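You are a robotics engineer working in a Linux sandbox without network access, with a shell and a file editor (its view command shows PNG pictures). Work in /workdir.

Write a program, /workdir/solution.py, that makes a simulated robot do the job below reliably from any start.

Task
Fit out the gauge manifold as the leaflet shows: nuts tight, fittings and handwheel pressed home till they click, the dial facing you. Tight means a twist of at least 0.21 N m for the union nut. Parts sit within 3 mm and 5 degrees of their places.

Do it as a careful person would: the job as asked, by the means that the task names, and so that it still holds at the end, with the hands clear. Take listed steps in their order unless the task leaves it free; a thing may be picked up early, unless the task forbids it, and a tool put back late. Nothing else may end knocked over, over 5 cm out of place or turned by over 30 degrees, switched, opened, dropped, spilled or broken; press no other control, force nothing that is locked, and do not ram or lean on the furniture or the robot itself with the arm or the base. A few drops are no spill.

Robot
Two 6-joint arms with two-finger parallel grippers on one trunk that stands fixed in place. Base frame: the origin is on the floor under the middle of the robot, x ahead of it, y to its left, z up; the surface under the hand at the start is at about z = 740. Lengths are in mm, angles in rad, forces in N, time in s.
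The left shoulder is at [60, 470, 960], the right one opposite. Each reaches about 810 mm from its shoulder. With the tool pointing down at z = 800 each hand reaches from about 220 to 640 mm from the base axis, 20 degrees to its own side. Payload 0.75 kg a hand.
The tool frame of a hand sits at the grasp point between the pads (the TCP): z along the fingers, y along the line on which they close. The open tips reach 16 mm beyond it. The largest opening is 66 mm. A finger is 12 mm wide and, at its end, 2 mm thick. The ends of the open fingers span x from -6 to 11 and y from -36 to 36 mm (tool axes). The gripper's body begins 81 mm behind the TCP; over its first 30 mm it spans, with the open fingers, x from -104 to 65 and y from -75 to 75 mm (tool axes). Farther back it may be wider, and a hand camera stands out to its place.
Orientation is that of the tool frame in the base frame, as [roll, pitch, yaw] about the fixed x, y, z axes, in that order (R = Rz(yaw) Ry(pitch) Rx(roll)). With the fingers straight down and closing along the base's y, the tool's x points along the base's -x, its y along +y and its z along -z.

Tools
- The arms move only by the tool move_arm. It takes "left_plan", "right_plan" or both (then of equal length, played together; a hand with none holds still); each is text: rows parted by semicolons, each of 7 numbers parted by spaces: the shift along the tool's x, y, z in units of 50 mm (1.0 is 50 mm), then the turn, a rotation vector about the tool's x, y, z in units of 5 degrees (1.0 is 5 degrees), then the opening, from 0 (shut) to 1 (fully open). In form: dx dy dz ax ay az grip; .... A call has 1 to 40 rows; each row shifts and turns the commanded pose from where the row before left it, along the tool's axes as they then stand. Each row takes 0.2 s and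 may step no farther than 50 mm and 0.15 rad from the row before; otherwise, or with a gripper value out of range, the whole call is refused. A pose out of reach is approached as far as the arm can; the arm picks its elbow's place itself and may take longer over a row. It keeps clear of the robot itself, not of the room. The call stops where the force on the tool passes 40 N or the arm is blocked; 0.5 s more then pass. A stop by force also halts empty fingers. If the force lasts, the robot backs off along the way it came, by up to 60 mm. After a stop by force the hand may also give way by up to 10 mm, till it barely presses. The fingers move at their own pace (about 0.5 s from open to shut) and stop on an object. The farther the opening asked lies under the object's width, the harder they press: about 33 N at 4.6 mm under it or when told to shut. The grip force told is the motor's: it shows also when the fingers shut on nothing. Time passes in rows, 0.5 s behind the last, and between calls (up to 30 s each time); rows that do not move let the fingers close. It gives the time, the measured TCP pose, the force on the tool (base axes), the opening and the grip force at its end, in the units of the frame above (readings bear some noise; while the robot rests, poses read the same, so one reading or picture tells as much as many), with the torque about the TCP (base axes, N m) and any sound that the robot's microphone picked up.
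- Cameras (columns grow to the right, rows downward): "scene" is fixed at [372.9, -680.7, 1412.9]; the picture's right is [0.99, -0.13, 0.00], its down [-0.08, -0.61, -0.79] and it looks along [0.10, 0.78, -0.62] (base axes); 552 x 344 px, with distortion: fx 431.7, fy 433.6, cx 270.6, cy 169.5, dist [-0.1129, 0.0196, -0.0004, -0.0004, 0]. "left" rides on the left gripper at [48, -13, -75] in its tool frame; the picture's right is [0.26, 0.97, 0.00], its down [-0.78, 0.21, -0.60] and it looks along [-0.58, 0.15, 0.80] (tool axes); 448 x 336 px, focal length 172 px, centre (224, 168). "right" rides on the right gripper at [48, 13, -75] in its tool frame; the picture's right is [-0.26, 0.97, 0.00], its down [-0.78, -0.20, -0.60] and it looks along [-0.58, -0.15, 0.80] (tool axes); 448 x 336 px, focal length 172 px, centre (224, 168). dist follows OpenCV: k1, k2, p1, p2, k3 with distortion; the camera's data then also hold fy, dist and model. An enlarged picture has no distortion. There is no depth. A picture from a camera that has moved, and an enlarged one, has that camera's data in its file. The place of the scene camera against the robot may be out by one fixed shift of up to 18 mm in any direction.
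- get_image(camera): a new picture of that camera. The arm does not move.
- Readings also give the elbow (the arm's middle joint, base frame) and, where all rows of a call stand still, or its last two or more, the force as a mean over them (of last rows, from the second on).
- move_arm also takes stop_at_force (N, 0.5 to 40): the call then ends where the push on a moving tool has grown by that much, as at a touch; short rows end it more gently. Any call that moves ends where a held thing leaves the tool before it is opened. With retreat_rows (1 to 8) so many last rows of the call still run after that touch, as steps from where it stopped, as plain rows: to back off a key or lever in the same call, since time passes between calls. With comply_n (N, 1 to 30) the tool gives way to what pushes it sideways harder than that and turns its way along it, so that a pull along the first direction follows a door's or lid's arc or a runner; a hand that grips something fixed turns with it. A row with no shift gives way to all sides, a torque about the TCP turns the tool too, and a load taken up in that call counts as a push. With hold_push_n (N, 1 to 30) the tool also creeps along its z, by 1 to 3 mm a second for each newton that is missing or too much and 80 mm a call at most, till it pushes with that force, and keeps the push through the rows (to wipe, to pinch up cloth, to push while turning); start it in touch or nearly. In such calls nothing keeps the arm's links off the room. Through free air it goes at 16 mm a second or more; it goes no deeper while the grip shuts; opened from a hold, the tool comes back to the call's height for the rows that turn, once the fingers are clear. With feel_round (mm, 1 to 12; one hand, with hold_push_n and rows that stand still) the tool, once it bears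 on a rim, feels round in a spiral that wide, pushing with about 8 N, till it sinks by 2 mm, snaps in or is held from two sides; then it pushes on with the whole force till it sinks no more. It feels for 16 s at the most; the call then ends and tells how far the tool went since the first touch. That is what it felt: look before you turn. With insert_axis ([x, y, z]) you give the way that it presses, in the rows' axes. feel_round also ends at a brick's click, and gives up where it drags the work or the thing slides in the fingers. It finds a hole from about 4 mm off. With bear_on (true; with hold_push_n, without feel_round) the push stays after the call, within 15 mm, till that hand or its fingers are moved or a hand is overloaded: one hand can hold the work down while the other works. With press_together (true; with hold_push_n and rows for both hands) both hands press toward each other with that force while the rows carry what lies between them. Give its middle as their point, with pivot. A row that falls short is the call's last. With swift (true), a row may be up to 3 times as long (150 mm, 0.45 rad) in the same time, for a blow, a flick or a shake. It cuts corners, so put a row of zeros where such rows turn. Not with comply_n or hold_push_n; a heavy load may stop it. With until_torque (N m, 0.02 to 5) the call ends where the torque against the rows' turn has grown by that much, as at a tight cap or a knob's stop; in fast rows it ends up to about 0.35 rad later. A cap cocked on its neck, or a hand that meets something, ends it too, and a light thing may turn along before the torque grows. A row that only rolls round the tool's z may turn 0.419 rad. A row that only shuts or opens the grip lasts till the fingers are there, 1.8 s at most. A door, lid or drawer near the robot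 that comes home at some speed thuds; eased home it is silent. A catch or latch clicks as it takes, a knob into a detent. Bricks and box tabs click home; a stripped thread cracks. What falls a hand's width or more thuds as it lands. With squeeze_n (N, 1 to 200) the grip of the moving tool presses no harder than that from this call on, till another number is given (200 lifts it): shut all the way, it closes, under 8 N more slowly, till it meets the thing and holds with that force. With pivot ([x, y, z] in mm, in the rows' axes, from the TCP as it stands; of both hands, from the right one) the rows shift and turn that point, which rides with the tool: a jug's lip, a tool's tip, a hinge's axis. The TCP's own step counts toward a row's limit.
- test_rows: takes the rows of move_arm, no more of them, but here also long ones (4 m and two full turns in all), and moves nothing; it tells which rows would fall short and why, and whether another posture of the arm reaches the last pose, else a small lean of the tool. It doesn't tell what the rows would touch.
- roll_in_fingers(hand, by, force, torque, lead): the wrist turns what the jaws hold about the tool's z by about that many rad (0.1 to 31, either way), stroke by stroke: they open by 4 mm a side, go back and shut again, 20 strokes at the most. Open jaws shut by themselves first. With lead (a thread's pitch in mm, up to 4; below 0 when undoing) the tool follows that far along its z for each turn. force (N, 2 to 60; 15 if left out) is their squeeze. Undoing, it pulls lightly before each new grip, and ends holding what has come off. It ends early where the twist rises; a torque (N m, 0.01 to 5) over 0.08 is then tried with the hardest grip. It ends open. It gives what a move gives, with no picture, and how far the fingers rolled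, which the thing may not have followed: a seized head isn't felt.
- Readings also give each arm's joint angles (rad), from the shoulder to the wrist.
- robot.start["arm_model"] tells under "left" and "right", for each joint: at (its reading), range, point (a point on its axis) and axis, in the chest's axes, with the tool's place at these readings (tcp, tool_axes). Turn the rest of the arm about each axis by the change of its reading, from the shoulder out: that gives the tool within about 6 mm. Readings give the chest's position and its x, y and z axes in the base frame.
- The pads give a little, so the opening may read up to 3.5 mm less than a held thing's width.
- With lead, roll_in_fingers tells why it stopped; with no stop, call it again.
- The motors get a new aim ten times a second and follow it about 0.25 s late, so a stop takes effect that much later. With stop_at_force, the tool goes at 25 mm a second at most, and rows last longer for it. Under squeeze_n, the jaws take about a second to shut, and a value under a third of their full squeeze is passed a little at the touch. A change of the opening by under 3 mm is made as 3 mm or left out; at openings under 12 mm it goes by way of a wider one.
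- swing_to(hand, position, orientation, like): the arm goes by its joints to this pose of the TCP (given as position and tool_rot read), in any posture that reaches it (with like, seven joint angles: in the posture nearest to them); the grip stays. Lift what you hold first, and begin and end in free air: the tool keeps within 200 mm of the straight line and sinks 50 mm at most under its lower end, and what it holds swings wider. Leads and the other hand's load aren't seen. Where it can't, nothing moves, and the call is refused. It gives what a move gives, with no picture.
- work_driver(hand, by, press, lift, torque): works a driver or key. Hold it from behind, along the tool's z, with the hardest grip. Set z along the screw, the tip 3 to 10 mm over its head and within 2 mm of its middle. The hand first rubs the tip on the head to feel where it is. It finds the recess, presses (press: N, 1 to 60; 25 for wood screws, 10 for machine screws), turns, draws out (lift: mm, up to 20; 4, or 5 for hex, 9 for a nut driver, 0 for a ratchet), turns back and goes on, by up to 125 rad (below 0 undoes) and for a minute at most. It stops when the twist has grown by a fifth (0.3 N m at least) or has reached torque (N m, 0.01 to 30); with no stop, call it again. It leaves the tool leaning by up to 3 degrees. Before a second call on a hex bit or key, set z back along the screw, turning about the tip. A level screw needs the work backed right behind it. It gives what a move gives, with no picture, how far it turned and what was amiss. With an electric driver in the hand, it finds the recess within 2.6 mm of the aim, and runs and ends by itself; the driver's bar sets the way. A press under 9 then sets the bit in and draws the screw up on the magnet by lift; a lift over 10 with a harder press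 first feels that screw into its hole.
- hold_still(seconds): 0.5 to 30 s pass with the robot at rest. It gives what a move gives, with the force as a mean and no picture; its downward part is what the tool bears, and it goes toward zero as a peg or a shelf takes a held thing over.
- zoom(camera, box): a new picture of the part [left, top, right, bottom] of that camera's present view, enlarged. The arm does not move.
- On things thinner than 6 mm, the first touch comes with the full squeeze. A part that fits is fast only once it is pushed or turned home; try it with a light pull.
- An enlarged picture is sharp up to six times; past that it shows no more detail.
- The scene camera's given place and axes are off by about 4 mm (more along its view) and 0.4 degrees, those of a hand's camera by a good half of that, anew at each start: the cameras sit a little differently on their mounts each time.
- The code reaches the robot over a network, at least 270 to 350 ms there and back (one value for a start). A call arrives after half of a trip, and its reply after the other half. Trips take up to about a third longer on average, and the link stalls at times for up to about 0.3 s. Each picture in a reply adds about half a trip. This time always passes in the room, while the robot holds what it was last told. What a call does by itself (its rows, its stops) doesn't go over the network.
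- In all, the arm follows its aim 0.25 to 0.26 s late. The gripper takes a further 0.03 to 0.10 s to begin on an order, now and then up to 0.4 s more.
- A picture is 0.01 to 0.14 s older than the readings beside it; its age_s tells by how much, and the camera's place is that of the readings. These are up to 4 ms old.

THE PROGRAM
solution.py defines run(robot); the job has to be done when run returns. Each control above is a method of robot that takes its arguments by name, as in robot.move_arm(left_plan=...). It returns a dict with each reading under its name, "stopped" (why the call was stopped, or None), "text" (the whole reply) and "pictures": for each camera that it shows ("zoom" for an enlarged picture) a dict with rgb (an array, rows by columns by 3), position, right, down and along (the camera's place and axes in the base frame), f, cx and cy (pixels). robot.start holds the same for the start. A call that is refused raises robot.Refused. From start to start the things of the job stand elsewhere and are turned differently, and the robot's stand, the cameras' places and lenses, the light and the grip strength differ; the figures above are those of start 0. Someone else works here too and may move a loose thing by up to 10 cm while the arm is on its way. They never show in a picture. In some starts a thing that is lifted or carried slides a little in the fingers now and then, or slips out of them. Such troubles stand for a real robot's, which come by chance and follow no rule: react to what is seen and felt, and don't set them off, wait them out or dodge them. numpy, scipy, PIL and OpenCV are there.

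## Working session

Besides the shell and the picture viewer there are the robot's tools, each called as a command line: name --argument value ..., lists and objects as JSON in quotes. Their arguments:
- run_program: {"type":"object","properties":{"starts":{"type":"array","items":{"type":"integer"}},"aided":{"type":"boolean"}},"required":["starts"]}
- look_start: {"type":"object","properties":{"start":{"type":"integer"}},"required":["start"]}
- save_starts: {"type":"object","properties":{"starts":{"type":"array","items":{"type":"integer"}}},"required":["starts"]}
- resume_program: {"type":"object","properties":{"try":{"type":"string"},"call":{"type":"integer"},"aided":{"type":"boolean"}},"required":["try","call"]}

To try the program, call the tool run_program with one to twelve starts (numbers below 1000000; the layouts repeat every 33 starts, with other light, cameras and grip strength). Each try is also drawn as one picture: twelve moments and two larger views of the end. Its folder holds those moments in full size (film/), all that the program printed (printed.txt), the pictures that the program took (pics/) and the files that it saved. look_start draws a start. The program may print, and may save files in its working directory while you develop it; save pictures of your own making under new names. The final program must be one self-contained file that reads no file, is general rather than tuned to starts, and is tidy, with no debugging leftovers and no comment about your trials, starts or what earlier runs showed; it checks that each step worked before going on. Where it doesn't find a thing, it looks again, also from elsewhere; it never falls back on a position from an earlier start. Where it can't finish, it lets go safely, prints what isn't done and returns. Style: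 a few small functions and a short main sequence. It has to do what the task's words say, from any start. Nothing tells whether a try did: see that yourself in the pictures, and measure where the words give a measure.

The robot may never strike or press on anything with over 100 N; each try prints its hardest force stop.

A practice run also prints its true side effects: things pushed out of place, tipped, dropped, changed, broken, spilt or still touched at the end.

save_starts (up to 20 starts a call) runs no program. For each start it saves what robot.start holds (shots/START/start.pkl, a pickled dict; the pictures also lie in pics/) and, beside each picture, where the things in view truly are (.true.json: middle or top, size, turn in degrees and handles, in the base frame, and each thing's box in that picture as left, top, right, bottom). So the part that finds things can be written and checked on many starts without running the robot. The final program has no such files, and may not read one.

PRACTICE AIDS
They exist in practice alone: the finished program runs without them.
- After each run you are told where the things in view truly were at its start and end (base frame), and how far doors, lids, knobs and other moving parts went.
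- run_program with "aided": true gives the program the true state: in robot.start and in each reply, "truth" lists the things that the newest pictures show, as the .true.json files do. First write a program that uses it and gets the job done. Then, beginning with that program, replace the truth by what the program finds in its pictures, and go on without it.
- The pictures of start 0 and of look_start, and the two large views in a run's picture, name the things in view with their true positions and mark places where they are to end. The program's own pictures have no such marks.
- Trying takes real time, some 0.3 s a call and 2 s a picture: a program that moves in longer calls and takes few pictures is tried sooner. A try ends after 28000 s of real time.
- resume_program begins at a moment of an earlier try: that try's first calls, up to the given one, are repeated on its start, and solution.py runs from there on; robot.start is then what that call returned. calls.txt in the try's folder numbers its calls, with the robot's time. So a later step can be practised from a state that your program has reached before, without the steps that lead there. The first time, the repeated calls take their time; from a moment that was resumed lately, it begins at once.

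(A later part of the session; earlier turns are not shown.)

```bash
cd /workdir/dev; cat src/30_arm.py src/40_cell.py
```

```text
# ---------------------------------------------------------------- the arms

READING_NOISE = spread_of(0.35, 0.08)
ENCODER_STEP = 2 * np.pi / 4096
JOINT_PLAY = np.radians([0.1, 1.15, 0.25, 0.1, 0.1, 0.17])
JOINT_STIFFNESS = 1000 * vec(43, 265, 227, 10.4, 37, 10.4)
JOINT_SAG = np.radians([0.0, 0.8, -0.1, 0.0, 0.25, 0.0])
PAD = vec(PAD_X, 0, 11)


def by_joints(start, end):
    count = int(np.abs((end - start) / [0.05, 0.05, 0.08, 0.1, 0.1, 0.12]).max()) + 1
    return list(np.linspace(start, end, count + 1)[1:])


class Arm:
    """One arm with its calibration, its camera and what is known of its joints' friction.

    The calibration holds the shoulder's place (3), the joints' zero errors (6)
    and the error of the camera's mount (6).
    """

    def __init__(self, robot, name):
        self.robot, self.name = robot, name
        self.side, self.clicks = 1 if name == "left" else -1, 0
        self.take(robot.start)
        self.aim, self.unloaded, self.opening = self.q, self.q, FULL_OPENING
        self.sag, self.play, self.sense = JOINT_SAG.copy(), JOINT_PLAY.copy(), np.zeros(6)
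        self.mount = self.read.inv() @ Picture(robot.start["pictures"][name]).pose
        self.mount_spread = spread_of(2.5, 0.3)
        self.place_in(upright([0, 0, 0]))
        self.held = self.grasp = None
        self.shunned = []

    def take(self, reply):
        self.reply = reply
        self.read = Pose(vec(*reply[self.name + "_position"]),
                         Rotation.from_euler("xyz", reply[self.name + "_tool_rot"]).as_matrix())
        coarse = np.delete(reply[self.name + "_joint angles"], 2) * [-self.side, 1, 1, -self.side, 1, -self.side]
        tool = forward(coarse)
        J = jacobian(coarse, tool.p)
        miss = self.read.shifted(-SHOULDERS[self.name]).minus(tool)
        self.q = coarse + ENCODER_STEP ** 2 / 12 * J.T @ np.linalg.solve(
            ENCODER_STEP ** 2 / 12 * J @ J.T + spread_of(0.25, 0.05), miss)
        self.width = reply[self.name + "_grip_width"]
        self.clicks += "snap" in reply.get("text", "")
        return reply

    # Calibration.

    def place_in(self, manifold):
        """Begin the calibration anew from a rough pose of the manifold in the base frame."""
        self.manifold, self.sightings = manifold, []
        self.first = np.r_[manifold.inv() @ SHOULDERS[self.name], -rotvec(manifold.R)[2], np.zeros(11)]
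        self.calibration = self.first.copy()
        self.first_spread = np.diag(np.r_[18, 18, 5, np.radians([2.5, 1, 1, 3, 2, 3]), np.zeros(6)] ** 2)
        self.first_spread[9:, 9:] = self.mount_spread
        self.spread = self.first_spread

    @property
    def shoulder(self):
        return self.calibration[:3]

    @property
    def eye(self):
        """The camera's pose in the tool frame."""
        return self.mount.nudged(self.calibration[9:])

    def tool_at(self, q):
        return forward(q + self.calibration[3:9]).shifted(self.shoulder)

    @property
    def pose(self):
        return self.tool_at(self.q)

    def joints_for(self, pose):
        return inverse(pose.shifted(-self.shoulder)) - self.calibration[3:9]

    def camera_at(self, q):
        """The camera's pose and its derivative by the calibration."""
        tool = self.tool_at(q)
        camera = tool @ self.eye
        joints = jacobian(q + self.calibration[3:9], camera.p - self.shoulder)
        return camera, np.hstack([np.eye(6)[:, :3], joints, np.kron(np.eye(2), tool.R)])

    def learn(self, fit):
        """Add a sighting of the manifold and solve the calibration again."""
        weight = np.linalg.solve(np.eye(6) + fit.information @ READING_NOISE, fit.information)
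        self.sightings.append((self.q, fit.pose, weight))
        stiffness = np.linalg.inv(self.first_spread)
        for _ in range(3 if len(self.sightings) < 6 else 1):
            normal, pull = stiffness.copy(), stiffness @ (self.first - self.calibration)
            for q, seen, weight in self.sightings:
                camera, J = self.camera_at(q)
                miss = seen.minus(camera)
                trust = 1.0 if len(self.sightings) < 6 else 1 / (1 + miss @ weight @ miss / 30)
                normal += trust * J.T @ weight @ J
                pull += trust * J.T @ weight @ miss
            self.spread = np.linalg.inv(normal)
            self.calibration = self.calibration + self.spread @ pull

    def measure_mount(self):
        """Find the camera's place on the hand from the open fingertips in its picture."""
        reply = self.robot.zoom(camera=self.name, box=[144, 92, 304, 212])
        pic = Picture(reply["pictures"]["zoom"], self.mount)
        edges, tool = finger_edges(self.width), upright([0, 0, 0])
        dark = np.minimum(pic.rgb.mean(2), 70) / 130
        rough = align(pic, lambda _: [(dark, edges)], self.mount, self.mount_spread, 30, thing=tool)
        fit = align(pic, lambda _: [(pic.grey, edges)], self.mount, self.mount_spread, 5, rough.pose, tool)
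        if fit.share < 0.75:
            return False
        self.mount = fit.pose
        self.mount_spread = np.linalg.inv(fit.information + np.linalg.inv(self.mount_spread)) + spread_of(0.15, 0.02)
        return True

    # Pictures.

    def picture(self, around=None, radius=0.0):
        """The whole view, or an enlarged one of a ball of that radius round a place."""
        camera = self.pose @ self.eye
        if around is None:
            data = self.robot.get_image(camera=self.name)["pictures"][self.name]
        else:
            view = self.robot.start["pictures"][self.name]
            local, size = camera.inv() @ around, vec(*view["rgb"].shape[1::-1])
            half = size / size[1] * np.clip(view["f"] * radius / local[2], size[1] / 12, size[1] / 2.1)
            middle = np.clip(vec(view["cx"], view["cy"]) + view["f"] * local[:2] / local[2], half, size - half)
            box = [int(v) for v in np.r_[middle - half, middle + half]]
            data = self.robot.zoom(camera=self.name, box=box)["pictures"]["zoom"]
        pic = Picture(data, camera)
        for side in (-1, 1):
            corners = self.pose @ finger_corners(self.width, side)
            pic.paint(pic.covered, corners[:2].reshape(-1, 3), 7)
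            pic.paint(pic.covered, corners[1:].reshape(-1, 3), 7)
        return pic

    def sight(self, pic, solids):
        """Correct the picture's pose and the calibration by the manifold, if that is in view."""
        _, J = self.camera_at(self.q)
        fit = locate_camera(pic, solids, J @ self.spread @ J.T + READING_NOISE)
        if fit:
            self.learn(fit)
            pic.pose = fit.pose
        return fit

    def look_in_hand(self):
        """Measure how the held part sits between the fingers."""
        kind, pose = self.held.kind, self.pose @ self.grasp
        pic = self.picture(pose @ middle_of(kind), middle_of(kind)[2] + 17)
        spin = spread_in(pose, pose, 0.01, [0.01, 0.01, spin_doubt(kind)])
        for slide, pivot in ((1.5, 2.5), (7, 9)):
            spread = spread_in(self.pose @ upright(PAD), pose, [slide, 0.5, slide], [1.2, pivot, 1.2]) + spin
            fit = locate_part(pic, kind, [(pose, spread)])
            if fit.found >= 25 and fit.share > 0.7:
                self.grasp = self.pose.inv() @ fit.pose
                return

    # Motion.

    def rows_through(self, aims):
        """Rows that lead the commanded pose through these joint angles."""
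        rows = []
        for aim in aims:
            start, end = forward(self.aim), forward(aim)
            step = end.minus(start)
            count = int(max(np.linalg.norm(step[:3]) / 48, np.linalg.norm(step[3:]) / 0.145)) + 1
            for k in range(count):
                R = start.nudged(step * k / count).R
                rows.append(np.r_[R.T @ step[:3] / 50, np.degrees(R.T @ step[3:]) / 5] / count)
            self.aim = aim
        return rows

    def play_rows(self, rows, **options):
        for at in range(0, len(rows), 40):
            plan = "; ".join(" ".join(f"{v:.5f}" for v in (*row, self.opening / FULL_OPENING))
                             for row in rows[at:at + 40])
            reply = self.take(self.robot.move_arm(**{self.name + "_plan": plan}, **options))
            if reply["stopped"] or "out of reach" in reply["text"]:
                self.aim = self.unloaded = self.q
                if options and "torque" in (reply["stopped"] or ""):
                    break
                raise Upset(reply["stopped"] or "a pose was out of reach")
        return self.reply

    def drive(self, path, push=None, **options):
        """Lead the joints along a path, aiming beyond it by their friction and sag.

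        With `push`, the tool is in touch with something and presses down with that force.
        """
        aims, last, moved = [], self.q, False
        for q in path:
            moves = np.abs(q - last) > np.radians(0.015)
            sense = np.where(moves, np.sign(q - last), self.sense * 0.3)
            self.unloaded = np.where(moves, q - self.sag, self.unloaded - self.sense * self.play) + sense * self.play
            aims.append(self.unloaded - (push or 0) * jacobian(q, forward(q).p)[2] / JOINT_STIFFNESS)
            self.sense, last, moved = sense, q, moves
        reply = self.play_rows(self.rows_through(aims) + [np.zeros(6)], **options)
        if push is None and not reply["stopped"]:
            self.sag = (self.sag + 0.5 * moved * (self.q - last)).clip(JOINT_SAG - 0.04, JOINT_SAG + 0.04)
        if self.held and not self.holding:
            raise Upset(f"the {self.held.kind} slipped out")
        return reply

    def step_to(self, goal, point, level):
        """Joint angles that bring a point of the tool to its place in the goal pose, or just over it if `level`.

        The waist and the wrist's pitch make the fine corrections, as they have the least friction.
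        """
        miss = goal @ point - self.pose @ point
        J = jacobian(self.q + self.calibration[3:9], self.pose @ point - self.shoulder)[:3]
        step = self.joints_for(goal.shifted(-UP * miss[2] * level)) - self.q
        step *= np.abs(step) > np.radians([np.inf, np.inf, 1.2, 0.5, np.inf, 0.7])
        fine = [0, 4] if level else [0, 4, 1]
        step[fine] = np.linalg.solve(J[:len(fine), fine], (miss - J @ step)[:len(fine)])
        return self.q + step

    def settle(self, goal, point, tolerance):
        """Bring a point of the tool exactly over its place in the goal pose; tell how far off it is."""
        for _ in range(10):
            miss = goal @ point - self.pose @ point
            if np.hypot(*miss[:2]) < tolerance and miss[2] > -1.2:
                break
            self.drive([self.step_to(goal, point, level=miss[2] > -1.2)])
        return goal @ point - self.pose @ point

    def press(self, goal, point, force, sink=1.0):
        """Push a point of the tool a step down (or pull it up) the line over its place in the goal pose.

        Tells its height over that place.
        """
        height = (self.pose @ point - goal @ point)[2]
        self.drive([self.step_to(goal.shifted(UP * (height - sink)), point, level=False)], push=force)
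        return (self.pose @ point - goal @ point)[2]

    def lower(self, goal, point, tolerance, way=UP):
        """Come down to a pose in stages, keeping a point of the tool on the line that leads there."""
        for _ in range(6):
            if (height := (self.pose @ point - goal @ point) @ way) > 6:
                self.settle(goal.shifted(way * height), point, 2.5)
                self.go(goal.shifted(way * max(3, height - 14)), step=5)
        return self.settle(goal, point, tolerance)

    def ease(self):
        """Stop pushing."""
        self.drive([self.q], push=0)

    @property
    def holding(self):
        return self.width > 8 and self.opening == 0

    @property
    def twist(self):
        """The torque with which the wrist turns a thing clockwise about the vertical."""
        return vec(*self.reply[self.name + "_ft_torque"]) @ self.read.R[:, 2] / self.read.R[2, 2]

    def straight(self, goal, step=30.0, start=None):
        """Joint angles along the straight line to a pose."""
        start = start or self.pose
        way = goal.minus(start)
        count = int(max(np.linalg.norm(way[:3]) / step, np.linalg.norm(way[3:]) / 0.11)) + 1
        return [self.joints_for(start.nudged(way * k / count)) for k in range(1, count + 1)]

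    def go(self, goal, step=30.0):
        self.drive(self.straight(goal, step))

    def swing(self, goal):
        """Go by the joints, in free air."""
        self.drive(by_joints(self.q, self.joints_for(goal)))

    def swing_exactly(self, goal):
        """Swing to a pose given outright, so that the commanded pose is known from here on."""
        q = self.joints_for(goal)
        tool = forward(q).shifted(SHOULDERS[self.name])
        self.take(self.robot.swing_to(hand=self.name, position=tool.p.tolist(),
                                      orientation=Rotation.from_matrix(tool.R).as_euler("xyz").tolist()))
        self.aim = self.unloaded = self.q if self.reply["stopped"] else q

    def grip(self, opening):
        self.opening = opening
        self.play_rows([np.zeros(6)] * 2)

    def stretch(self, pose):
        """Distance from the shoulder to the wrist."""
        return np.linalg.norm(pose.p - HAND * pose.R[..., 2] - self.shoulder, axis=-1)

    def within_reach(self, pose, limit=595.0):
        """The pose, drawn in toward the shoulder if it lies too far out."""
        w = pose.p - HAND * pose.R[:, 2] - self.shoulder
        excess = np.hypot(*w[:2]) - np.sqrt(limit ** 2 - w[2] ** 2)
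        return pose.shifted(-max(excess, 0) * unit(w * [1, 1, 0]))

    def heading_to(self, place):
        return np.degrees(np.arctan2(*(place - self.shoulder)[1::-1]))


# ---------------------------------------------------------------- the cell

COUNTS = {"ferrule": 4, "nut": 4, "handwheel": 1, **dict.fromkeys(SLOTS, 1)}
AREA = vec(-215, -420), vec(236, 245)


def undistorted(data):
    lens = np.array([[data["f"], 0, data["cx"]], [0, data.get("fy", data["f"]), data["cy"]], [0, 0, 1]])
    square = lens * [[1], [0], [1]] + [[0, 0, 0], [0, data["f"], data["cy"]], [0, 0, 0]]
    return dict(data, rgb=cv2.undistort(data["rgb"], lens, vec(*data.get("dist", [0] * 5)), None, square))


def in_slot(kind, heading=0.0):
    return upright([RACK_X, SLOTS[kind], 4.0], np.radians(heading))


class Cell:
    """Both arms and all that is known of the things on the bench."""

    def __init__(self, robot):
        self.robot = robot
        self.arms = [Arm(robot, "left"), Arm(robot, "right")]
        self.parts = [Part(kind, in_slot(kind)) for kind in SLOTS]
        self.lost = []
        self.active = None

    def solids(self, *but):
        held = [arm.held for arm in self.arms]
        return fixture_solids() + [s for part in self.parts if part not in (*but, *held) for s in part.solids()]

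    def obstacles(self, *but):
        """All solids, with the bench and the leaflet that leans behind the rack."""
        edge = max([215] + [part.foot[0] + 38 for part in self.parts if part.standing])
        leaflet = [solid(edge + 100 + 0.45 * z, -60, z, 280, 100, 400) for z in range(0, 280, 25)]
        return np.array(self.solids(*but) + leaflet + [solid(0, 0, -100, 0, 1000, 1000)])

    def spare(self, kind):
        return [part for part in self.parts if part.kind == kind and not part.fitted]

    def occupant(self, place):
        """The loose part that is on or over a place on the manifold, if any."""
        return next((part for part in self.parts if not part.fitted and part.middle[2] > 40
                     and np.hypot(*(part.middle - place)[:2]) < 22), None)

    def missing(self):
        return [kind for kind, count in COUNTS.items() if sum(part.kind == kind for part in self.parts) < count]

    def lose(self, part):
        self.parts.remove(part)
        self.lost.append(part)

    # Getting about.

    @staticmethod
    def parked(arm):
        waist = arm.calibration[3]
        return Pose(arm.shoulder + rot_z(waist) @ vec(200, -70 * arm.side, 20), attitude(np.degrees(waist), 0))

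    def travel(self, arm, goal, opening=None):
        """Take an arm to a pose, with the other one out of its way, setting its fingers before it comes down."""
        if self.active not in (None, arm):
            self.travel(self.active, self.parked(self.active))
        self.active = arm
        over, down = route(arm, goal, self.obstacles(), opening)
        if opening not in (None, arm.opening):
            arm.drive(over)
            arm.grip(opening)
            over = []
        arm.drive(over + down)

    def views_of(self, arm, target, ways, ahead=0.3):
        """High tool poses, by yaw, tilt and distance, that have room and show the target clear of the fingers."""
        for yaw, tilt, distance in ways:
            R = attitude(arm.heading_to(target) + yaw * arm.side, tilt)
            view = Pose(target - R @ (distance * arm.eye.R @ unit(vec(0, -ahead, 1)) + arm.eye.p), R)
            view = arm.within_reach(view.shifted(UP * max(0, 160 - view.p[2])), 575)
            if np.isfinite(strain(arm, view)) and room_for(arm, row_of([view]), FULL_OPENING, self.obstacles()) > 6:
                yield view

    # Finding the manifold.

    def overviews(self):
        """Pictures in the base frame: the scene camera's, then each hand's from several sides."""
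        yield Picture(undistorted(self.robot.start["pictures"]["scene"]))
        yield Picture(undistorted(self.robot.get_image(camera="scene")["pictures"]["scene"]))
        for arm in self.arms:
            for yaw, tilt in ((-35, 0), (-60, 0), (-45, -20), (-10, 0), (0, 0)):
                arm.swing(Pose(self.parked(arm).p, attitude(yaw * arm.side, tilt)))
                yield arm.picture()

    def find_manifold(self):
        for arm in self.arms:
            arm.measure_mount()
            arm.place_in(upright([0, 0, 0]))
            arm.swing(self.parked(arm))
            arm.swing_exactly(self.parked(arm))
        manifold = next(filter(None, map(guess_manifold, self.overviews())), None)
        if not manifold:
            raise Failed("the manifold was not found")
        for arm in self.arms:
            arm.place_in(manifold)

    def calibrate(self, arm):
        """Let an arm learn where it stands from views of the manifold."""
        ways = (0, 5, 300), (-35, 15, 260), (0, 35, 250), (35, 15, 240), (15, -5, 220)
        for view in (view for y in (10, -15, -40) for view in self.views_of(arm, vec(20, y * arm.side, 30), ways)):
            with suppress(Upset):
                self.travel(arm, view)
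            if not arm.sightings and (better := guess_manifold(arm.picture(), 0)) and np.linalg.norm(better.p) < 150:
                arm.place_in(arm.manifold @ better)
            arm.sight(arm.picture(), self.solids())
            if len(arm.sightings) == len(ways):
                return
        raise Failed(f"the {arm.name} arm could not make out the manifold")

    # Finding the parts.

    def identify(self, arm, spot):
        """Look closely at a spot on the bench, and take note of the part that is there."""
        fallen = {part.kind for part in self.lost}
        pic, finds = arm.picture(spot, 85 if fallen & set(SLOTS) else 42), []
        for kind in COUNTS:
            for tilt in RESTS[kind] if kind in fallen else [0] * (kind not in SLOTS):
                fit = locate_part(pic, kind, rest_guesses(kind, tilt, spot), self.solids())
                part = Part(kind, fit.pose)
                if fit.found >= 45 and fit.share > 0.68 and looks_right(pic, part):
                    finds.append((fit.merit, part))
        if finds:
            self.note(max(finds, key=lambda find: find[0])[1])

    def note(self, part):
        self.parts = [known for known in self.parts if known.fitted or known.kind != part.kind
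                      or np.linalg.norm(known.middle - part.middle) > 13] + [part]
        self.lost = [gone for gone in self.lost if gone.kind in self.missing()]

    def scan(self, arm):
        """Take note of the parts in an arm's view that were not known."""
        pic, tried = arm.picture(), []
        arm.sight(pic, self.solids())
        for part in self.lost:
            for pose in [part.pose] + [in_slot(kind) for kind in SLOTS if kind == part.kind]:
                if part in self.lost and pic.shows(pic.project(pose.p)) and self.look_at(arm, back := Part(part.kind, pose)):
                    self.note(back)
        for uv in strange_spots(pic, self.solids()):
            spot = pic.on_level(uv, 10)
            known = [s for part in self.parts for s in part.solids()] + tried
            if (self.missing() and (AREA[0] < spot[:2]).all() and (spot[:2] < AREA[1]).all()
                    and np.linalg.norm(spot - pic.pose.p) < 450 and distances(spot, known).min() > 9):
                tried.append(solid(*spot[:2], 0, 20))
                self.identify(arm, spot)
        return pic

    def search(self):
        """Look over the bench, always where least has been seen, until no part is missing."""
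        pic, solids = self.scan(self.active), self.solids()
        spots = lattice(*(np.arange(low, high, 18) for low, high in zip(*AREA)), [8])
        spots = spots[distances(spots, solids).min(1) > 6]
        last = self.lost[-1].foot if self.lost else vec(0, 0, 0)
        promise = np.exp(-np.linalg.norm(spots - last, axis=1) / (70 if self.lost else 250))
        views = [(arm, view) for arm in self.arms
                 for target in lattice([-120, 20, 170], arm.side * vec(160, 20, -110) - 30, [0])
                 for view in self.views_of(arm, target, [(-30, 0, 290), (30, 0, 290), (0, 25, 290)], 0.45)]
        seen = np.array([in_view(pic, view @ arm.eye, spots, solids) for arm, view in views])
        for _ in range(20):
            if not self.missing():
                return
            best = np.argmax(seen @ promise * [2 if arm is self.active else 1 for arm, _ in views])
            promise[seen[best]] *= 0.1
            seen[best] = False
            arm, view = views[best]
            with suppress(Upset):
                self.travel(arm, view, FULL_OPENING)
                self.scan(arm)

    def inspect(self, arm, part):
        """Measure a part from where the arm is or else from where it shows best; tell whether it is there."""
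        pic, points, solids = arm.picture(), part.pose @ hull_points(part.kind), self.solids(part)
        arm.sight(pic, self.solids())
        if self.look_at(arm, part):
            return True
        views = self.views_of(arm, part.middle, product((0, -40, 40, -80, 80), (0, 20, 40), [240]))
        if view := max(views, key=lambda view: in_view(pic, view @ arm.eye, points, solids).mean(), default=None):
            self.travel(arm, view, FULL_OPENING)
            arm.sight(arm.picture(), self.solids())
        return self.look_at(arm, part)

    def look_at(self, arm, part):
        """Measure a part that should be at about its known pose; tell whether it is there."""
        frame = part.pose @ upright(UP * 10)
        if part.standing and part.foot[2] > 2.5:
            spread = spread_in(frame, part.pose, [1, 1, 2], [2.5, 2.5, spin_doubt(part.kind, 5)])
        elif abs(part.pose.R[2, 2]) > 0.97:
            spread = spread_in(frame, part.pose, [4, 4, 1], [0.7, 0.7, spin_doubt(part.kind)])
        else:
            spread = spread_in(upright(part.middle), part.pose, [5, 5, 2], [3, 3, 7])
        pic = arm.picture(part.middle, middle_of(part.kind)[2] + 20)
        fit = locate_part(pic, part.kind, [(part.pose, spread)], self.solids(part))
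        if fit.found >= 35 and fit.share > 0.62:
            part.pose = fit.pose
            return True
        return False
```

```bash
cd /workdir/dev; cat src/45_plan.py
```

```text
# ---------------------------------------------------------------- planning

# Where each part is gripped: its width and the middle of that band; then heights for the fingertips, the best first.
GRIPS = {"ferrule": (16, 6, [6.5]), "nut": (32, 9.2, [4, 8, 11, 13]), "handwheel": (32, 17.5, [8, 12, 16]),
         "hose": (18, 46, [39, 43]), "vent": (25, 63, [54, 60]), "sensor": (30, 64, [53, 62, 74]), "dial": (49, 71.3, [])}
FINGER_GAP, FINGER_EDGE = 4.5, vec(8, 0, TIP_Z)
COSTLY, FIRM_PUSH = 200.0, 32.0
STAND = solid(-320, 0, 0, 842, 500, 1000)


def opening_for(kind):
    return GRIPS[kind][0] + 2 * FINGER_GAP


def side_hold(tilt, height, ahead=0.0):
    """The tool's pose in the frame of a round part, with its fingertips down to a height."""
    R, lean = attitude(0, tilt), np.sin(np.radians(tilt))
    return Pose(vec(ahead + 3.4 * lean, 0, height + 4.85 * abs(lean)) - R @ vec(PAD_X, 0, TIP_Z), R)


def centred_hold(R, height, depth):
    """The tool's pose with its fingertips so deep beyond a point on the part's axis."""
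    return Pose(UP * height - R @ vec(PAD_X, 0, TIP_Z - depth), R)


def rim_hold(yaw, tilt):
    """The tool's pose in the dial's frame, with the pads on the rim of its case."""
    x, y, z = attitude(yaw, tilt).T
    across = unit(np.cross(z, [1, 0, 0]))
    across *= np.copysign(1, across @ y)
    return centred_hold(np.column_stack([np.cross(across, z), across, z]), GRIPS["dial"][1], 9)


@cache
def holds(kind):
    """All ways to hold a kind of part: their costs, and the tool's poses in the part's frame."""
    _, middle, heights = GRIPS[kind]
    if kind == "dial":
        ways = [(0, rim_hold(yaw, tilt)) for tilt in range(-136, 137, 4) for yaw in range(-180, 180, 8)]
    else:
        ways = [(6 * rank + 3 * abs(ahead), side_hold(tilt, height, ahead)) for rank, height in enumerate(heights)
                for tilt in (*range(-66, 0, 6), *range(0, 70, 2)) for ahead in ((0, -3, 3) if tilt > 0 else (0,))]
        ways += [(3, centred_hold(attitude(0, tilt), middle, 3.5)) for tilt in range(72, 290, 6)]
    return np.array([cost for cost, _ in ways]), row_of([pose for _, pose in ways])


def row_of(poses):
    return Pose(np.array([pose.p for pose in poses]), np.array([pose.R for pose in poses]))


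def spun(kind, frame, hold):
    """Tool poses (hold, spin) for a row of holds, at all spins about the part's axis that make no difference."""
    spins = np.radians([0] if kind == "dial" else np.arange(0, 360, 5))
    return frame @ Pose(np.zeros(3), rot_z(spins)) @ hold[:, None]


def way_out(pose):
    """The steepest way up along which open fingers slide off what lies between them."""
    closing = pose.R[..., 1]
    return unit(UP - closing * closing[..., 2:] + 1e-9)


def strain(arm, poses):
    """A cost for the arm's posture; infinite out of reach, near the joints' limits and with the tool too flat."""
    flat = Pose(poses.p.reshape(-1, 3), poses.R.reshape(-1, 3, 3))
    _, lean, _, twist, pitch, roll = np.abs(arm.joints_for(flat)).T
    stretch, tilt = arm.stretch(flat), np.degrees(np.arccos(np.clip(-flat.R[:, 2, 2], -1, 1)))
    leverage = 1 / np.sqrt(np.maximum(1 - (stretch / (UPPER_ARM + FOREARM)) ** 2, 1e-4))
    cost = 0.5 * tilt + 15 * np.abs(flat.R[:, 2, 1]) + 2 * twist + 2 * roll + 14 * np.maximum(0, leverage - 2.2)
    cost += 3 * sum((np.linalg.norm(flat.p - pose.p, axis=1) < 12) & ((flat.R * pose.R).sum((1, 2)) > 2.96)
                    for pose in arm.shunned) ** 2
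    possible = (stretch < 600) & (tilt < 69) & (lean < 1.17) & (abs(pitch - 1.15) < 0.9) & (twist < 1.5) & (roll < 2.8)
    return np.where(possible, cost, np.inf).reshape(poses.p.shape[:-1])


def room_for(arm, poses, width, solids):
    """For a row of tool poses, the clearance of the fingers, or of the rest of the arm beyond a margin."""
    fingers, body = hand_points(round(width), arm.side)
    joints = arm.joints_for(poses)
    forearm = arm.shoulder + np.linspace(*links(joints + arm.calibration[3:9])[0][2:4], 12, axis=1)
    as_read = forward(joints).shifted(SHOULDERS[arm.name])
    room = np.min([clearance(forearm, solids, 60) - 38, clearance(poses @ body, solids, 23) - 3,
                   clearance(as_read @ np.vstack([body, fingers[::6]]), [STAND])], 0)
    if (free := room > -2).any():
        room[free] = np.minimum(room[free], clearance(poses[free] @ fingers, solids))
    return room


def best_spin(arm, kind, poses, costs, solids, limit):
    """The cost and pose of the best of these tool poses that has room and costs less than the limit."""
    best, order = (limit, None), np.argsort(costs)
    for some in np.split(order, [2, 10]):
        some = some[costs[some] < best[0]]
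        if len(some):
            room = room_for(arm, poses[some], opening_for(kind), solids)
            if room.max() > 0:
                raised = poses[some].shifted(25 * way_out(poses[some]))
                room = np.minimum(room, room_for(arm, raised, opening_for(kind), solids))
            total = np.where(room > 0, costs[some] + 2 * np.maximum(0, 4 - room) ** 2, np.inf)
            if total.min() < best[0]:
                best = total.min(), poses[some[total.argmin()]]
    return best


@dataclass
class Seat:
    """A place for a part: its pose there, how far over that it enters, and the most that it is pushed with."""
    pose: Pose
    entry: float = 0.0
    force: float = 2.0
    clicks: bool = False


@dataclass
class Carry:
    cost: float
    arm: Arm
    part: Part
    seat: Seat
    pick: Pose
    place: Pose


def cheapest(carries):
    return min(filter(None, carries), key=lambda carry: carry.cost, default=None)


def plan_carry(cell, part, seat, limit=COSTLY, solids=None):
    """The cheapest way for one arm to take a part and put it on a seat, if any costs less than the limit."""
    solids, best = cell.obstacles(part) if solids is None else solids, None
    base, hold = holds(part.kind)
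    picks, places = spun(part.kind, part.pose, hold), spun(part.kind, seat.pose, hold)
    ways = [(arm, strain(arm, picks), strain(arm, places)) for arm in cell.arms]
    bounds = np.array([base + first.min(1) + second.min(1) for _, first, second in ways])
    for a, h in zip(*np.unravel_index(np.argsort(bounds, None), bounds.shape)):
        if bounds[a, h] >= limit:
            break
        arm, first, second = ways[a]
        taking, pick = best_spin(arm, part.kind, picks[h], first[h], solids, limit - base[h] - second[h].min())
        if pick:
            putting, place = best_spin(arm, part.kind, places[h], second[h], solids, limit - base[h] - taking)
            if place:
                best = Carry(base[h] + taking + putting, arm, part, seat, pick, place)
                limit = best.cost - 1
    return best


def free_spot(cell, part):
    """A clear place on the bench that both arms reach well."""
    spots = lattice(np.arange(-150, -79, 10), np.arange(-240, 180, 10), [0])
    room = distances(spots + 5 * UP, cell.solids(part)).min(1) - middle_of(part.kind)[2]
    far = np.max([np.linalg.norm((spots - arm.shoulder)[:, :2], axis=1) for arm in cell.arms], 0)
    return spots[np.argmin(far.clip(540) - 8 * room.clip(None, 40))]


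def way_stations(cell, part):
    """Where a part can be put down to be taken anew: first upright, if it can stand, then lying."""
    kind, spot = part.kind, free_spot(cell, part)
    if kind not in SLOTS:
        yield [Seat(upright(spot))]
    tilt = {"handwheel": 60, "vent": 85}.get(kind, 90)
    yield [Seat(resting(kind, tilt, heading, spot)) for heading in range(0, 360, 30)]


def plan_detour(cell, parts, seat, stations):
    """The cheapest first carry by way of one of the stations, with the onward carry's cost added."""
    best = None
    for station in stations:
        onward = plan_carry(cell, Part(parts[0].kind, station.pose), seat, best.cost if best else COSTLY,
                            cell.obstacles(*parts[:1 if len(parts) == 1 else 0]))
        for part in parts if onward else []:
            if carry := plan_carry(cell, part, station, min(COSTLY, best.cost - onward.cost) if best else COSTLY):
                carry.cost += onward.cost
                best = carry
    return best


def plan_rescue(cell, kind, seat):
    """A carry for a small part that would be harder to get at once this seat is filled."""
    for part in cell.parts:
        if not part.fitted and part.kind not in SLOTS and np.hypot(*(part.foot - seat.pose.p)[:2]) < 150:
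            station = next(way_stations(cell, part))[0]
            now = plan_carry(cell, part, station)
            later = np.vstack([cell.obstacles(part), Part(kind, seat.pose).solids()])
            if now and not plan_carry(cell, part, station, max(40, now.cost + 6), later):
                return part.kind == kind and plan_carry(cell, part, seat, now.cost + 25) or now
    return None


def plan_next(cell, kind, seat):
    """The next carry toward filling a seat: straight there, to a way station, or of a part that is in the way."""
    spare, direct, occupant = cell.spare(kind), None, cell.occupant(seat.pose.p)
    if occupant:
        seat = seat if occupant in spare else next(way_stations(cell, occupant))[0]
        spare = [occupant]
    for part in spare:
        direct = plan_carry(cell, part, seat, direct.cost if direct else COSTLY) or direct
    if direct and (direct.cost < 50 or kind in SLOTS or occupant):
        return direct
    for stations in way_stations(cell, spare[0]):
        detour = plan_detour(cell, spare, seat, stations)
        if direct and (not detour or direct.cost < detour.cost + 15):
            return direct
        if detour:
            return detour
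    return plan_clearing(cell, spare, seat)


def plan_clearing(cell, spare, seat):
    """A carry that takes some other part out of the way of one of these."""
    station, freed = next(way_stations(cell, spare[0]))[0], []
    for other in cell.parts:
        for part in spare:
            if not other.fitted and other is not part and np.linalg.norm(other.middle - part.middle) < 190:
                solids = cell.obstacles(part, other)
                if carry := cheapest(plan_carry(cell, part, goal, solids=solids) for goal in (station, seat)):
                    freed.append((carry.cost + 30 * (other.kind == "dial"), other))
    for _, other in sorted(freed, key=lambda way: way[0]):
        if carry := plan_detour(cell, [other], seat_for(other.kind), next(way_stations(cell, other))):
            return carry
    raise Failed(f"no arm can get at the {spare[0].kind}")


def seat_for(kind, port=None):
    """A part's seat on the manifold."""
    if kind == "handwheel":
        return Seat(upright([0, VALVE_Y, 49.5]), 12.5, 20, clicks=True)
    if kind in PORTS:
        return Seat(upright([0, PORTS[kind], 38.0]), 28.2, 8 if kind == "dial" else 15, clicks=True)
    height, entry, force = {"ferrule": (50.7, 5.3, 30), "nut": (51.7, 5.3, 6)}[kind]
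    return Seat(upright([0, PORTS[port or "dial"], height]), entry, force)


def plan_press(cell, part, seat):
    """The arm and pose that best have the edge of the shut fingertips on the top of a part on its seat."""
    top, best = Pose(2 * middle_of(part.kind), np.eye(3)), (COSTLY, None, None)
    touches = row_of([top @ Pose(FINGER_EDGE, attitude(0, tilt).T).inv() for tilt in range(6, 60, 3)])
    poses = spun(None, seat.pose, touches)
    poses = Pose(poses.p.reshape(-1, 3), poses.R.reshape(-1, 3, 3))
    for arm in cell.arms:
        costs = strain(arm, poses)
        cost, pose = best_spin(arm, "ferrule", poses, costs, cell.obstacles(part), min(best[0], costs.min() + 15))
        best = (cost, arm, pose) if pose else best
    if not best[1]:
        raise Failed(f"no arm can press on the {part.kind}")
    return best[1:]


def plan_strokes(cell, nut):
    """The arm, its hold on the nut and the first and last turn of that hold that screw the nut best."""
    solids, best = cell.obstacles(nut), (-np.inf, None)
    for arm in cell.arms:
        spins = np.radians(arm.heading_to(nut.foot) + np.arange(-85, 86, 5))
        for tilt in range(0, 48, 4):
            hold, run = side_hold(tilt, 4, -PAD_X * np.cos(np.radians(tilt)) ** 8), []
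            poses = Pose(nut.foot, rot_z(spins)) @ hold
            free = (strain(arm, poses) < 21 + 0.5 * tilt) & (room_for(arm, poses, opening_for("nut"), solids) > 2)
            for spin, usable in zip(spins, free):
                run = run + [spin] if usable else []
                merit = min(5 * len(run), 175) - 2.5 * tilt
                if len(run) > 6 and merit > best[0]:
                    best = merit, (arm, hold, run[-1], run[0])
    if not best[1]:
        raise Failed("no arm can turn the nut")
    return best[1]


def path_room(arm, path, solids, width):
    """The least clearance along a path of joint angles."""
    poses = arm.tool_at(np.array(path))
    room = room_for(arm, poses, width, solids).min()
    return min(room, clearance(poses @ arm.grasp @ hull_points(arm.held.kind), solids).min()) if arm.held else room


def route(arm, goal, solids, opening):
    """Joint angles that lead up and across, and then down to the goal, as low as leaves good room."""
    start, best = arm.pose, (-1.0, None)
    width = max(arm.width, arm.opening)
    cramped = min(0, path_room(arm, [arm.q], solids, width))
    for height, slant in product(range(0, 290, 20), (0, 0.4)):
        over = [pose.shifted(max(height - pose.p[2], rise) * (UP - slant * unit((pose.p - arm.shoulder) * [1, 1, 0])))
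                for pose, rise in ((start, 0), (goal, 10))]
        over = [arm.within_reach(pose, 601) for pose in over]
        across = by_joints(*map(arm.joints_for, over))
        up, down = arm.straight(over[0], 25), arm.straight(goal, 10, over[1])
        room = min(path_room(arm, up, solids, width) + 3 - cramped, path_room(arm, across, solids, width) - 6,
                   path_room(arm, across[-1:] + down, solids, opening or width) + 3) - 2 * slant
        if room > best[0] + 1:
            best = room, (up + across, down)
        if room > 7:
            break
    if not best[1]:
        raise Upset("there is no free way")
    return best[1]
```

```bash
cd /workdir/dev; cat src/50_moves.py src/60_main.py
```

```text
# ---------------------------------------------------------------- handling

THREAD_PITCH, TIGHT_NUT_Z = 1.5, 47.7
NUDGES = [vec(0, 0, 0), vec(0, 0, 0), vec(0.9, 0, 0), vec(-0.9, 0, 0), vec(0, 0.9, 0), vec(0, -0.9, 0)]


def matched(kind, pose, onto):
    """The pose `onto` of a part, spun about its axis to be most like `pose` unless its facing matters."""
    return onto if kind == "dial" else Pose(onto.p, turn(np.cross(pose.R[:, 2], onto.R[:, 2])) @ pose.R)


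def take_hold(cell, carry):
    """Look at the part from just over it, then grip it."""
    arm, part, planned = carry.arm, carry.part, carry.part.pose
    way, top = way_out(carry.pick), (planned @ hull_points(part.kind))[:, 2].max()
    over = carry.pick.shifted(way * np.clip(top + 10 - (carry.pick @ PAD)[2], 16, 32))
    cell.travel(arm, over, opening_for(part.kind))
    if not cell.inspect(arm, part):
        cell.lose(part)
        raise Upset(f"the {part.kind} is not where it was")
    goal = matched(part.kind, planned, part.pose) @ planned.inv() @ carry.pick
    if np.linalg.norm(goal.p - carry.pick.p) > 5:
        raise Upset(f"the {part.kind} has shifted")
    if arm.opening != opening_for(part.kind):
        cell.travel(arm, over, opening_for(part.kind))
        arm.sight(arm.picture(), cell.solids())
    arm.lower(Pose(goal.p, carry.pick.R) if depth_in_hole(part) else goal, PAD, 0.8, way)
    arm.grip(0)
    if abs(arm.width + 1.5 - GRIPS[part.kind][0]) > 5:
        cell.lose(part)
        raise Upset(f"the fingers did not close on the {part.kind}")
    arm.held, arm.grasp = part, arm.pose.inv() @ part.pose
    arm.grasp.p[1] -= (arm.grasp @ (UP * GRIPS[part.kind][1]))[1]


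def lift(arm):
    arm.held.pose = arm.pose @ arm.grasp
    if depth := depth_in_hole(arm.held):
        draw_out(arm, depth)
    arm.go(arm.pose.shifted(UP * 12), step=6)
    arm.look_in_hand()


def depth_in_hole(part):
    """How deep a fitting's stem stands in the rack or in a port."""
    rim = 25 if abs(part.foot[0] - RACK_X) < 8 else 66 if abs(part.foot[0]) < 8 else 0
    return max(0, rim - part.foot[2]) if part.kind in SLOTS and part.standing else 0


def draw_out(arm, depth):
    """Lift the held fitting out of its hole in short steps, pulling a little harder where it binds."""
    foot = (arm.pose @ arm.grasp).p
    point = arm.pose.inv() @ (arm.pose @ arm.grasp @ (UP * GRIPS[arm.held.kind][1]))
    start, pull, height = arm.pose.shifted((foot - arm.pose @ point) * [1, 1, 0]), 0.0, 0.0
    for _ in range(40):
        before, height = height, arm.press(start, point, -pull, -4.0)
        pull = pull + 1.5 if height - before < 1.5 else pull / 2
        if height > depth + 2:
            return
        if pull > 12:
            break
    release(arm)
    raise Upset("a fitting is stuck in its hole")


def aim(arm, place, seat):
    """The tool's pose, near the planned one, that has the held part on its seat."""
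    return matched(arm.held.kind, place @ arm.grasp, seat.pose) @ arm.grasp.inv()


def push_home(arm, goal, point, seat, limit):
    """Push a part down, gently till it has entered, then harder as it sticks; tell whether it got home."""
    force, height, clicks = 0.0, seat.entry + 2, arm.clicks
    with suppress(Upset):
        for _ in range(80):
            before, height = height, arm.press(goal, point, force, 1.0 if height > seat.entry - 3 else 2.5)
            most = min(limit, 3 if height > seat.entry - 1.2 else 8 if height < 1 and not seat.clicks else np.inf)
            stuck, drift = before - height < 0.4, np.hypot(*(arm.pose @ point - goal @ point)[:2])
            if arm.clicks > clicks or height < -2.5 or stuck and force >= most or drift > 3.5 + 2 * seat.clicks:
                break
            force = min(max(most, force), force + stuck * max(1.0, force / 5))
    arm.ease()
    return height < 3.5 and (arm.clicks > clicks or force >= FIRM_PUSH) if seat.clicks else height < 2


def seat_held(arm, goal, seat):
    """Push the held part in and let go if it will stay there; tell whether it got home, or None if it is still held."""
    part, home = arm.held, push_home(arm, goal, arm.grasp.p, seat, seat.force)
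    height = (arm.pose @ arm.grasp).p[2] - seat.pose.p[2]
    if not home and height > 0.5 * seat.entry:
        return None
    release(arm)
    part.pose = matched(part.kind, part.pose, seat.pose).shifted(UP * max(0, height) * (not home))
    return home


def put(cell, arm, place, seat):
    """Bring the held part to its seat and let go of it there; tell whether it got home."""
    cell.travel(arm, aim(arm, place, seat).shifted(UP * (seat.entry + 14)))
    for nudge in NUDGES:
        arm.sight(arm.picture(), cell.solids())
        arm.look_in_hand()
        goal = aim(arm, place, seat).shifted(nudge)
        arm.lower(goal.shifted(UP * (seat.entry + 2)), arm.grasp.p, 0.5 if seat.entry else 3)
        if (home := seat_held(arm, goal, seat)) is not None:
            return home
        arm.go(goal.shifted(UP * (seat.entry + 10)), step=4)
    raise Upset(f"the {arm.held.kind} does not go in")


def press_on(cell, part, seat):
    """Press a part that stands in its seat home with the shut fingertips; tell whether it got there."""
    arm, goal = plan_press(cell, part, seat)
    high = part.foot[2] - seat.pose.p[2]
    cell.travel(arm, goal.shifted(UP * (high + 16)), opening_for("ferrule"))
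    arm.sight(arm.picture(), cell.solids())
    arm.grip(0)
    arm.lower(goal.shifted(UP * (high + 2.5)), FINGER_EDGE, 0.7)
    home = push_home(arm, goal, FINGER_EDGE, seat, FIRM_PUSH)
    arm.go(goal.shifted(UP * (high + 16)), step=6)
    arm.grip(opening_for(part.kind))
    part.pose = part.pose.shifted(-UP * high * home)
    return home


def release(arm):
    part, arm.held = arm.held, None
    part.pose = arm.pose @ arm.grasp
    arm.grip(opening_for(part.kind))
    arm.go(arm.pose.shifted(way_out(arm.pose) * 22), step=8)


def astray(part, seat):
    """How far a part is shifted (mm) and turned (degrees) from its seat."""
    return matched(part.kind, part.pose, seat.pose).minus(part.pose) * np.repeat([1, np.degrees(1)], 3)


def entered(part, seat):
    """Whether a part stands well down in its seat."""
    off = part.foot - seat.pose.p
    return part.standing and np.hypot(*off[:2]) < 2.5 and off[2] < 0.7 * seat.entry


def deliver(cell, arm, place, seat):
    """Lift the held part and put it on its seat, beginning anew after an upset as long as it is held."""
    for tries_left in (2, 1, 0):
        try:
            lift(arm)
            return put(cell, arm, place, seat)
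        except Upset:
            if not (tries_left and arm.holding):
                raise


def carry_out(cell, carry):
    """Do one carry; tell whether the part was then seen to sit on its seat."""
    arm, part, seat = carry.arm, carry.part, carry.seat
    take_hold(cell, carry)
    home = seat_held(arm, aim(arm, arm.pose, seat), seat) if entered(part, seat) else None
    if home is None:
        home = deliver(cell, arm, carry.place, seat)
    if seat.clicks and not home and cell.inspect(arm, part) and entered(part, seat) and abs(astray(part, seat)[5]) < 2.5:
        home = press_on(cell, part, seat)
    if not cell.inspect(cell.active, part):
        cell.lose(part)
        return False
    return home and (np.linalg.norm(astray(part, seat).reshape(2, 3), axis=1) < [2.8, 4.5]).all()


def lay_aside(cell, arm, anyhow):
    """Put the held part down on the bench or back in the rack; if it won't go so, then just as it is held."""
    part, hold = arm.held, row_of([arm.grasp.inv()])
    as_held = Pose(free_spot(cell, part), (arm.pose @ arm.grasp).R)
    seats = [] if anyhow else [seat for stations in way_stations(cell, part) for seat in stations]
    if part.kind in SLOTS and not anyhow:
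        seats.append(Seat(in_slot(part.kind), 21, 5))
    for seat in seats + [Seat(as_held.shifted(-UP * (as_held @ hull_points(part.kind))[:, 2].min()))]:
        poses = spun(part.kind, seat.pose, hold)[0]
        _, place = best_spin(arm, part.kind, poses, strain(arm, poses), cell.obstacles(), COSTLY)
        if place:
            return deliver(cell, arm, place, seat)
    raise Failed(f"there is no place to put the {part.kind} down")


def recover(cell):
    """After an upset, free the working hand and raise it."""
    arm = cell.active
    for attempt in range(3):
        with suppress(Upset):
            if arm.held and not arm.holding:
                arm.held.pose = arm.pose @ arm.grasp
                cell.lose(arm.held)
                arm.held = None
            if arm.held:
                lay_aside(cell, arm, anyhow=attempt > 0)
            arm.grip(max(arm.opening, arm.width + 2 * FINGER_GAP * (arm.opening == 0)))
            arm.go(arm.within_reach(arm.pose.shifted(way_out(arm.pose) * np.clip(110 - arm.pose.p[2], 0, 40))), step=10)
            return
    raise Failed("the hand could not be freed")


def is_tight(twists):
    """Whether the twist has peaked, or has stayed high while the pads slid round the nut."""
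    return sum(twist > 0.38 for twist in twists[-3:]) >= 2 or sum(twist > 0.25 for twist in twists[-16:]) >= 10


def turn_stroke(arm, nut, span, twists):
    """Turn the gripped nut by up to `span` degrees and tell how far; near its seat go by steps and note the twist."""
    start, angle = arm.pose, 0.0

    def joints_at(degrees):
        return arm.joints_for(start.swung(nut.foot, -np.radians(degrees)).shifted(-UP * THREAD_PITCH * degrees / 360))

    if nut.foot[2] - THREAD_PITCH * span / 360 > TIGHT_NUT_Z + 0.7:
        arm.drive([joints_at(degrees) for degrees in np.linspace(0, span, int(span / 7) + 2)[1:]], push=3, until_torque=0.3)
        return np.degrees(-arm.pose.minus(start)[5]) % 360
    while angle < span - 2 and not is_tight(twists):
        angle = min(angle + (4 if max(twists[-3:], default=0) > 0.2 else 13), span)
        arm.drive([joints_at(angle)], push=3)
        twists.append(arm.twist)
    return angle


def screw(cell, nut):
    """Screw a nut down, stroke by stroke, till the wrist feels that it is tight; tell whether it then sits low."""
    arm, hold, first, last = plan_strokes(cell, nut)
    spin, turned, twists = (first + last) / 2, 0.0, []
    cell.travel(arm, (upright(nut.foot, spin) @ hold).shifted(UP * 22), opening_for("nut"))
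    arm.sight(arm.picture(), cell.solids())
    arm.lower(upright(nut.foot, spin) @ hold, PAD, 1.5)
    while not is_tight(twists):
        if turned > 1600:
            raise Failed("a nut does not come tight")
        spins = np.linspace(spin, first, 2 + int(np.degrees(abs(first - spin)) / 7))[1:]
        arm.drive([arm.joints_for(upright(nut.foot, spin) @ hold) for spin in spins])
        arm.settle(upright(nut.foot, first) @ hold, PAD, 1.2)
        arm.grip(0)
        if abs(arm.width + 1.5 - GRIPS["nut"][0]) > 3:
            raise Upset("the fingers did not close on the nut")
        angle = turn_stroke(arm, nut, np.degrees(first - last), twists)
        spin, turned = first - np.radians(angle), turned + angle
        nut.foot[2] = max(TIGHT_NUT_Z, nut.foot[2] - THREAD_PITCH * angle / 360)
        arm.ease()
        arm.grip(opening_for("nut"))
    arm.go(arm.pose.shifted(UP * 22), step=8)
    seen = Part("nut", upright(nut.foot))
    return cell.inspect(arm, seen) and seen.foot[2] < TIGHT_NUT_Z + 2


# ---------------------------------------------------------------- the job

STEPS = ([(kind, port) for kind in ("ferrule", "nut") for port in PORTS]
         + [(kind, None) for kind in ("hose", "vent", "dial", "sensor", "handwheel")])


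def persist(cell, attempt, what, tries=14):
    """Repeat an attempt until it succeeds, recovering from upsets."""
    for _ in range(tries):
        try:
            if result := attempt():
                return result
        except Upset:
            recover(cell)
    raise Failed(f"{what} did not succeed")


def advance(cell, kind, seat):
    """Do the next carry toward filling a seat; give the part once it sits there."""
    if cell.lost or not cell.spare(kind):
        cell.search()
    if not cell.spare(kind):
        raise Failed(f"no {kind} was found")
    carry = plan_rescue(cell, kind, seat) or plan_next(cell, kind, seat)
    carry.arm.shunned += [carry.pick, carry.place]
    if carry_out(cell, carry):
        carry.arm.shunned.clear()
        if carry.seat is seat:
            carry.part.pose, carry.part.fitted = upright(seat.pose.p), True
            return carry.part


def do_step(cell, kind, port):
    seat = seat_for(kind, port)
    part = persist(cell, lambda: advance(cell, kind, seat), f"fitting the {kind}")
    if kind == "nut":
        persist(cell, lambda: screw(cell, part), "tightening a nut", 3)


def withdraw(cell):
    """Let go of whatever is held and take the hands clear."""
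    if cell.active:
        with suppress(Failed):
            persist(cell, lambda: cell.active.held and recover(cell) or True, "letting go", 2)
        with suppress(Failed):
            persist(cell, lambda: cell.travel(cell.active, cell.parked(cell.active)) or True, "parking", 3)


def run(robot):
    cell, steps = Cell(robot), list(STEPS)
    try:
        cell.find_manifold()
        for arm in cell.arms:
            cell.calibrate(arm)
        cell.search()
        while steps:
            do_step(cell, *steps[0])
            steps.pop(0)
    except (Failed, robot.Refused) as reason:
        print(f"Stopped: {reason}. Not done:", ", ".join(f"{kind} ({port} port)" if port else kind for kind, port in steps))
    withdraw(cell)
```

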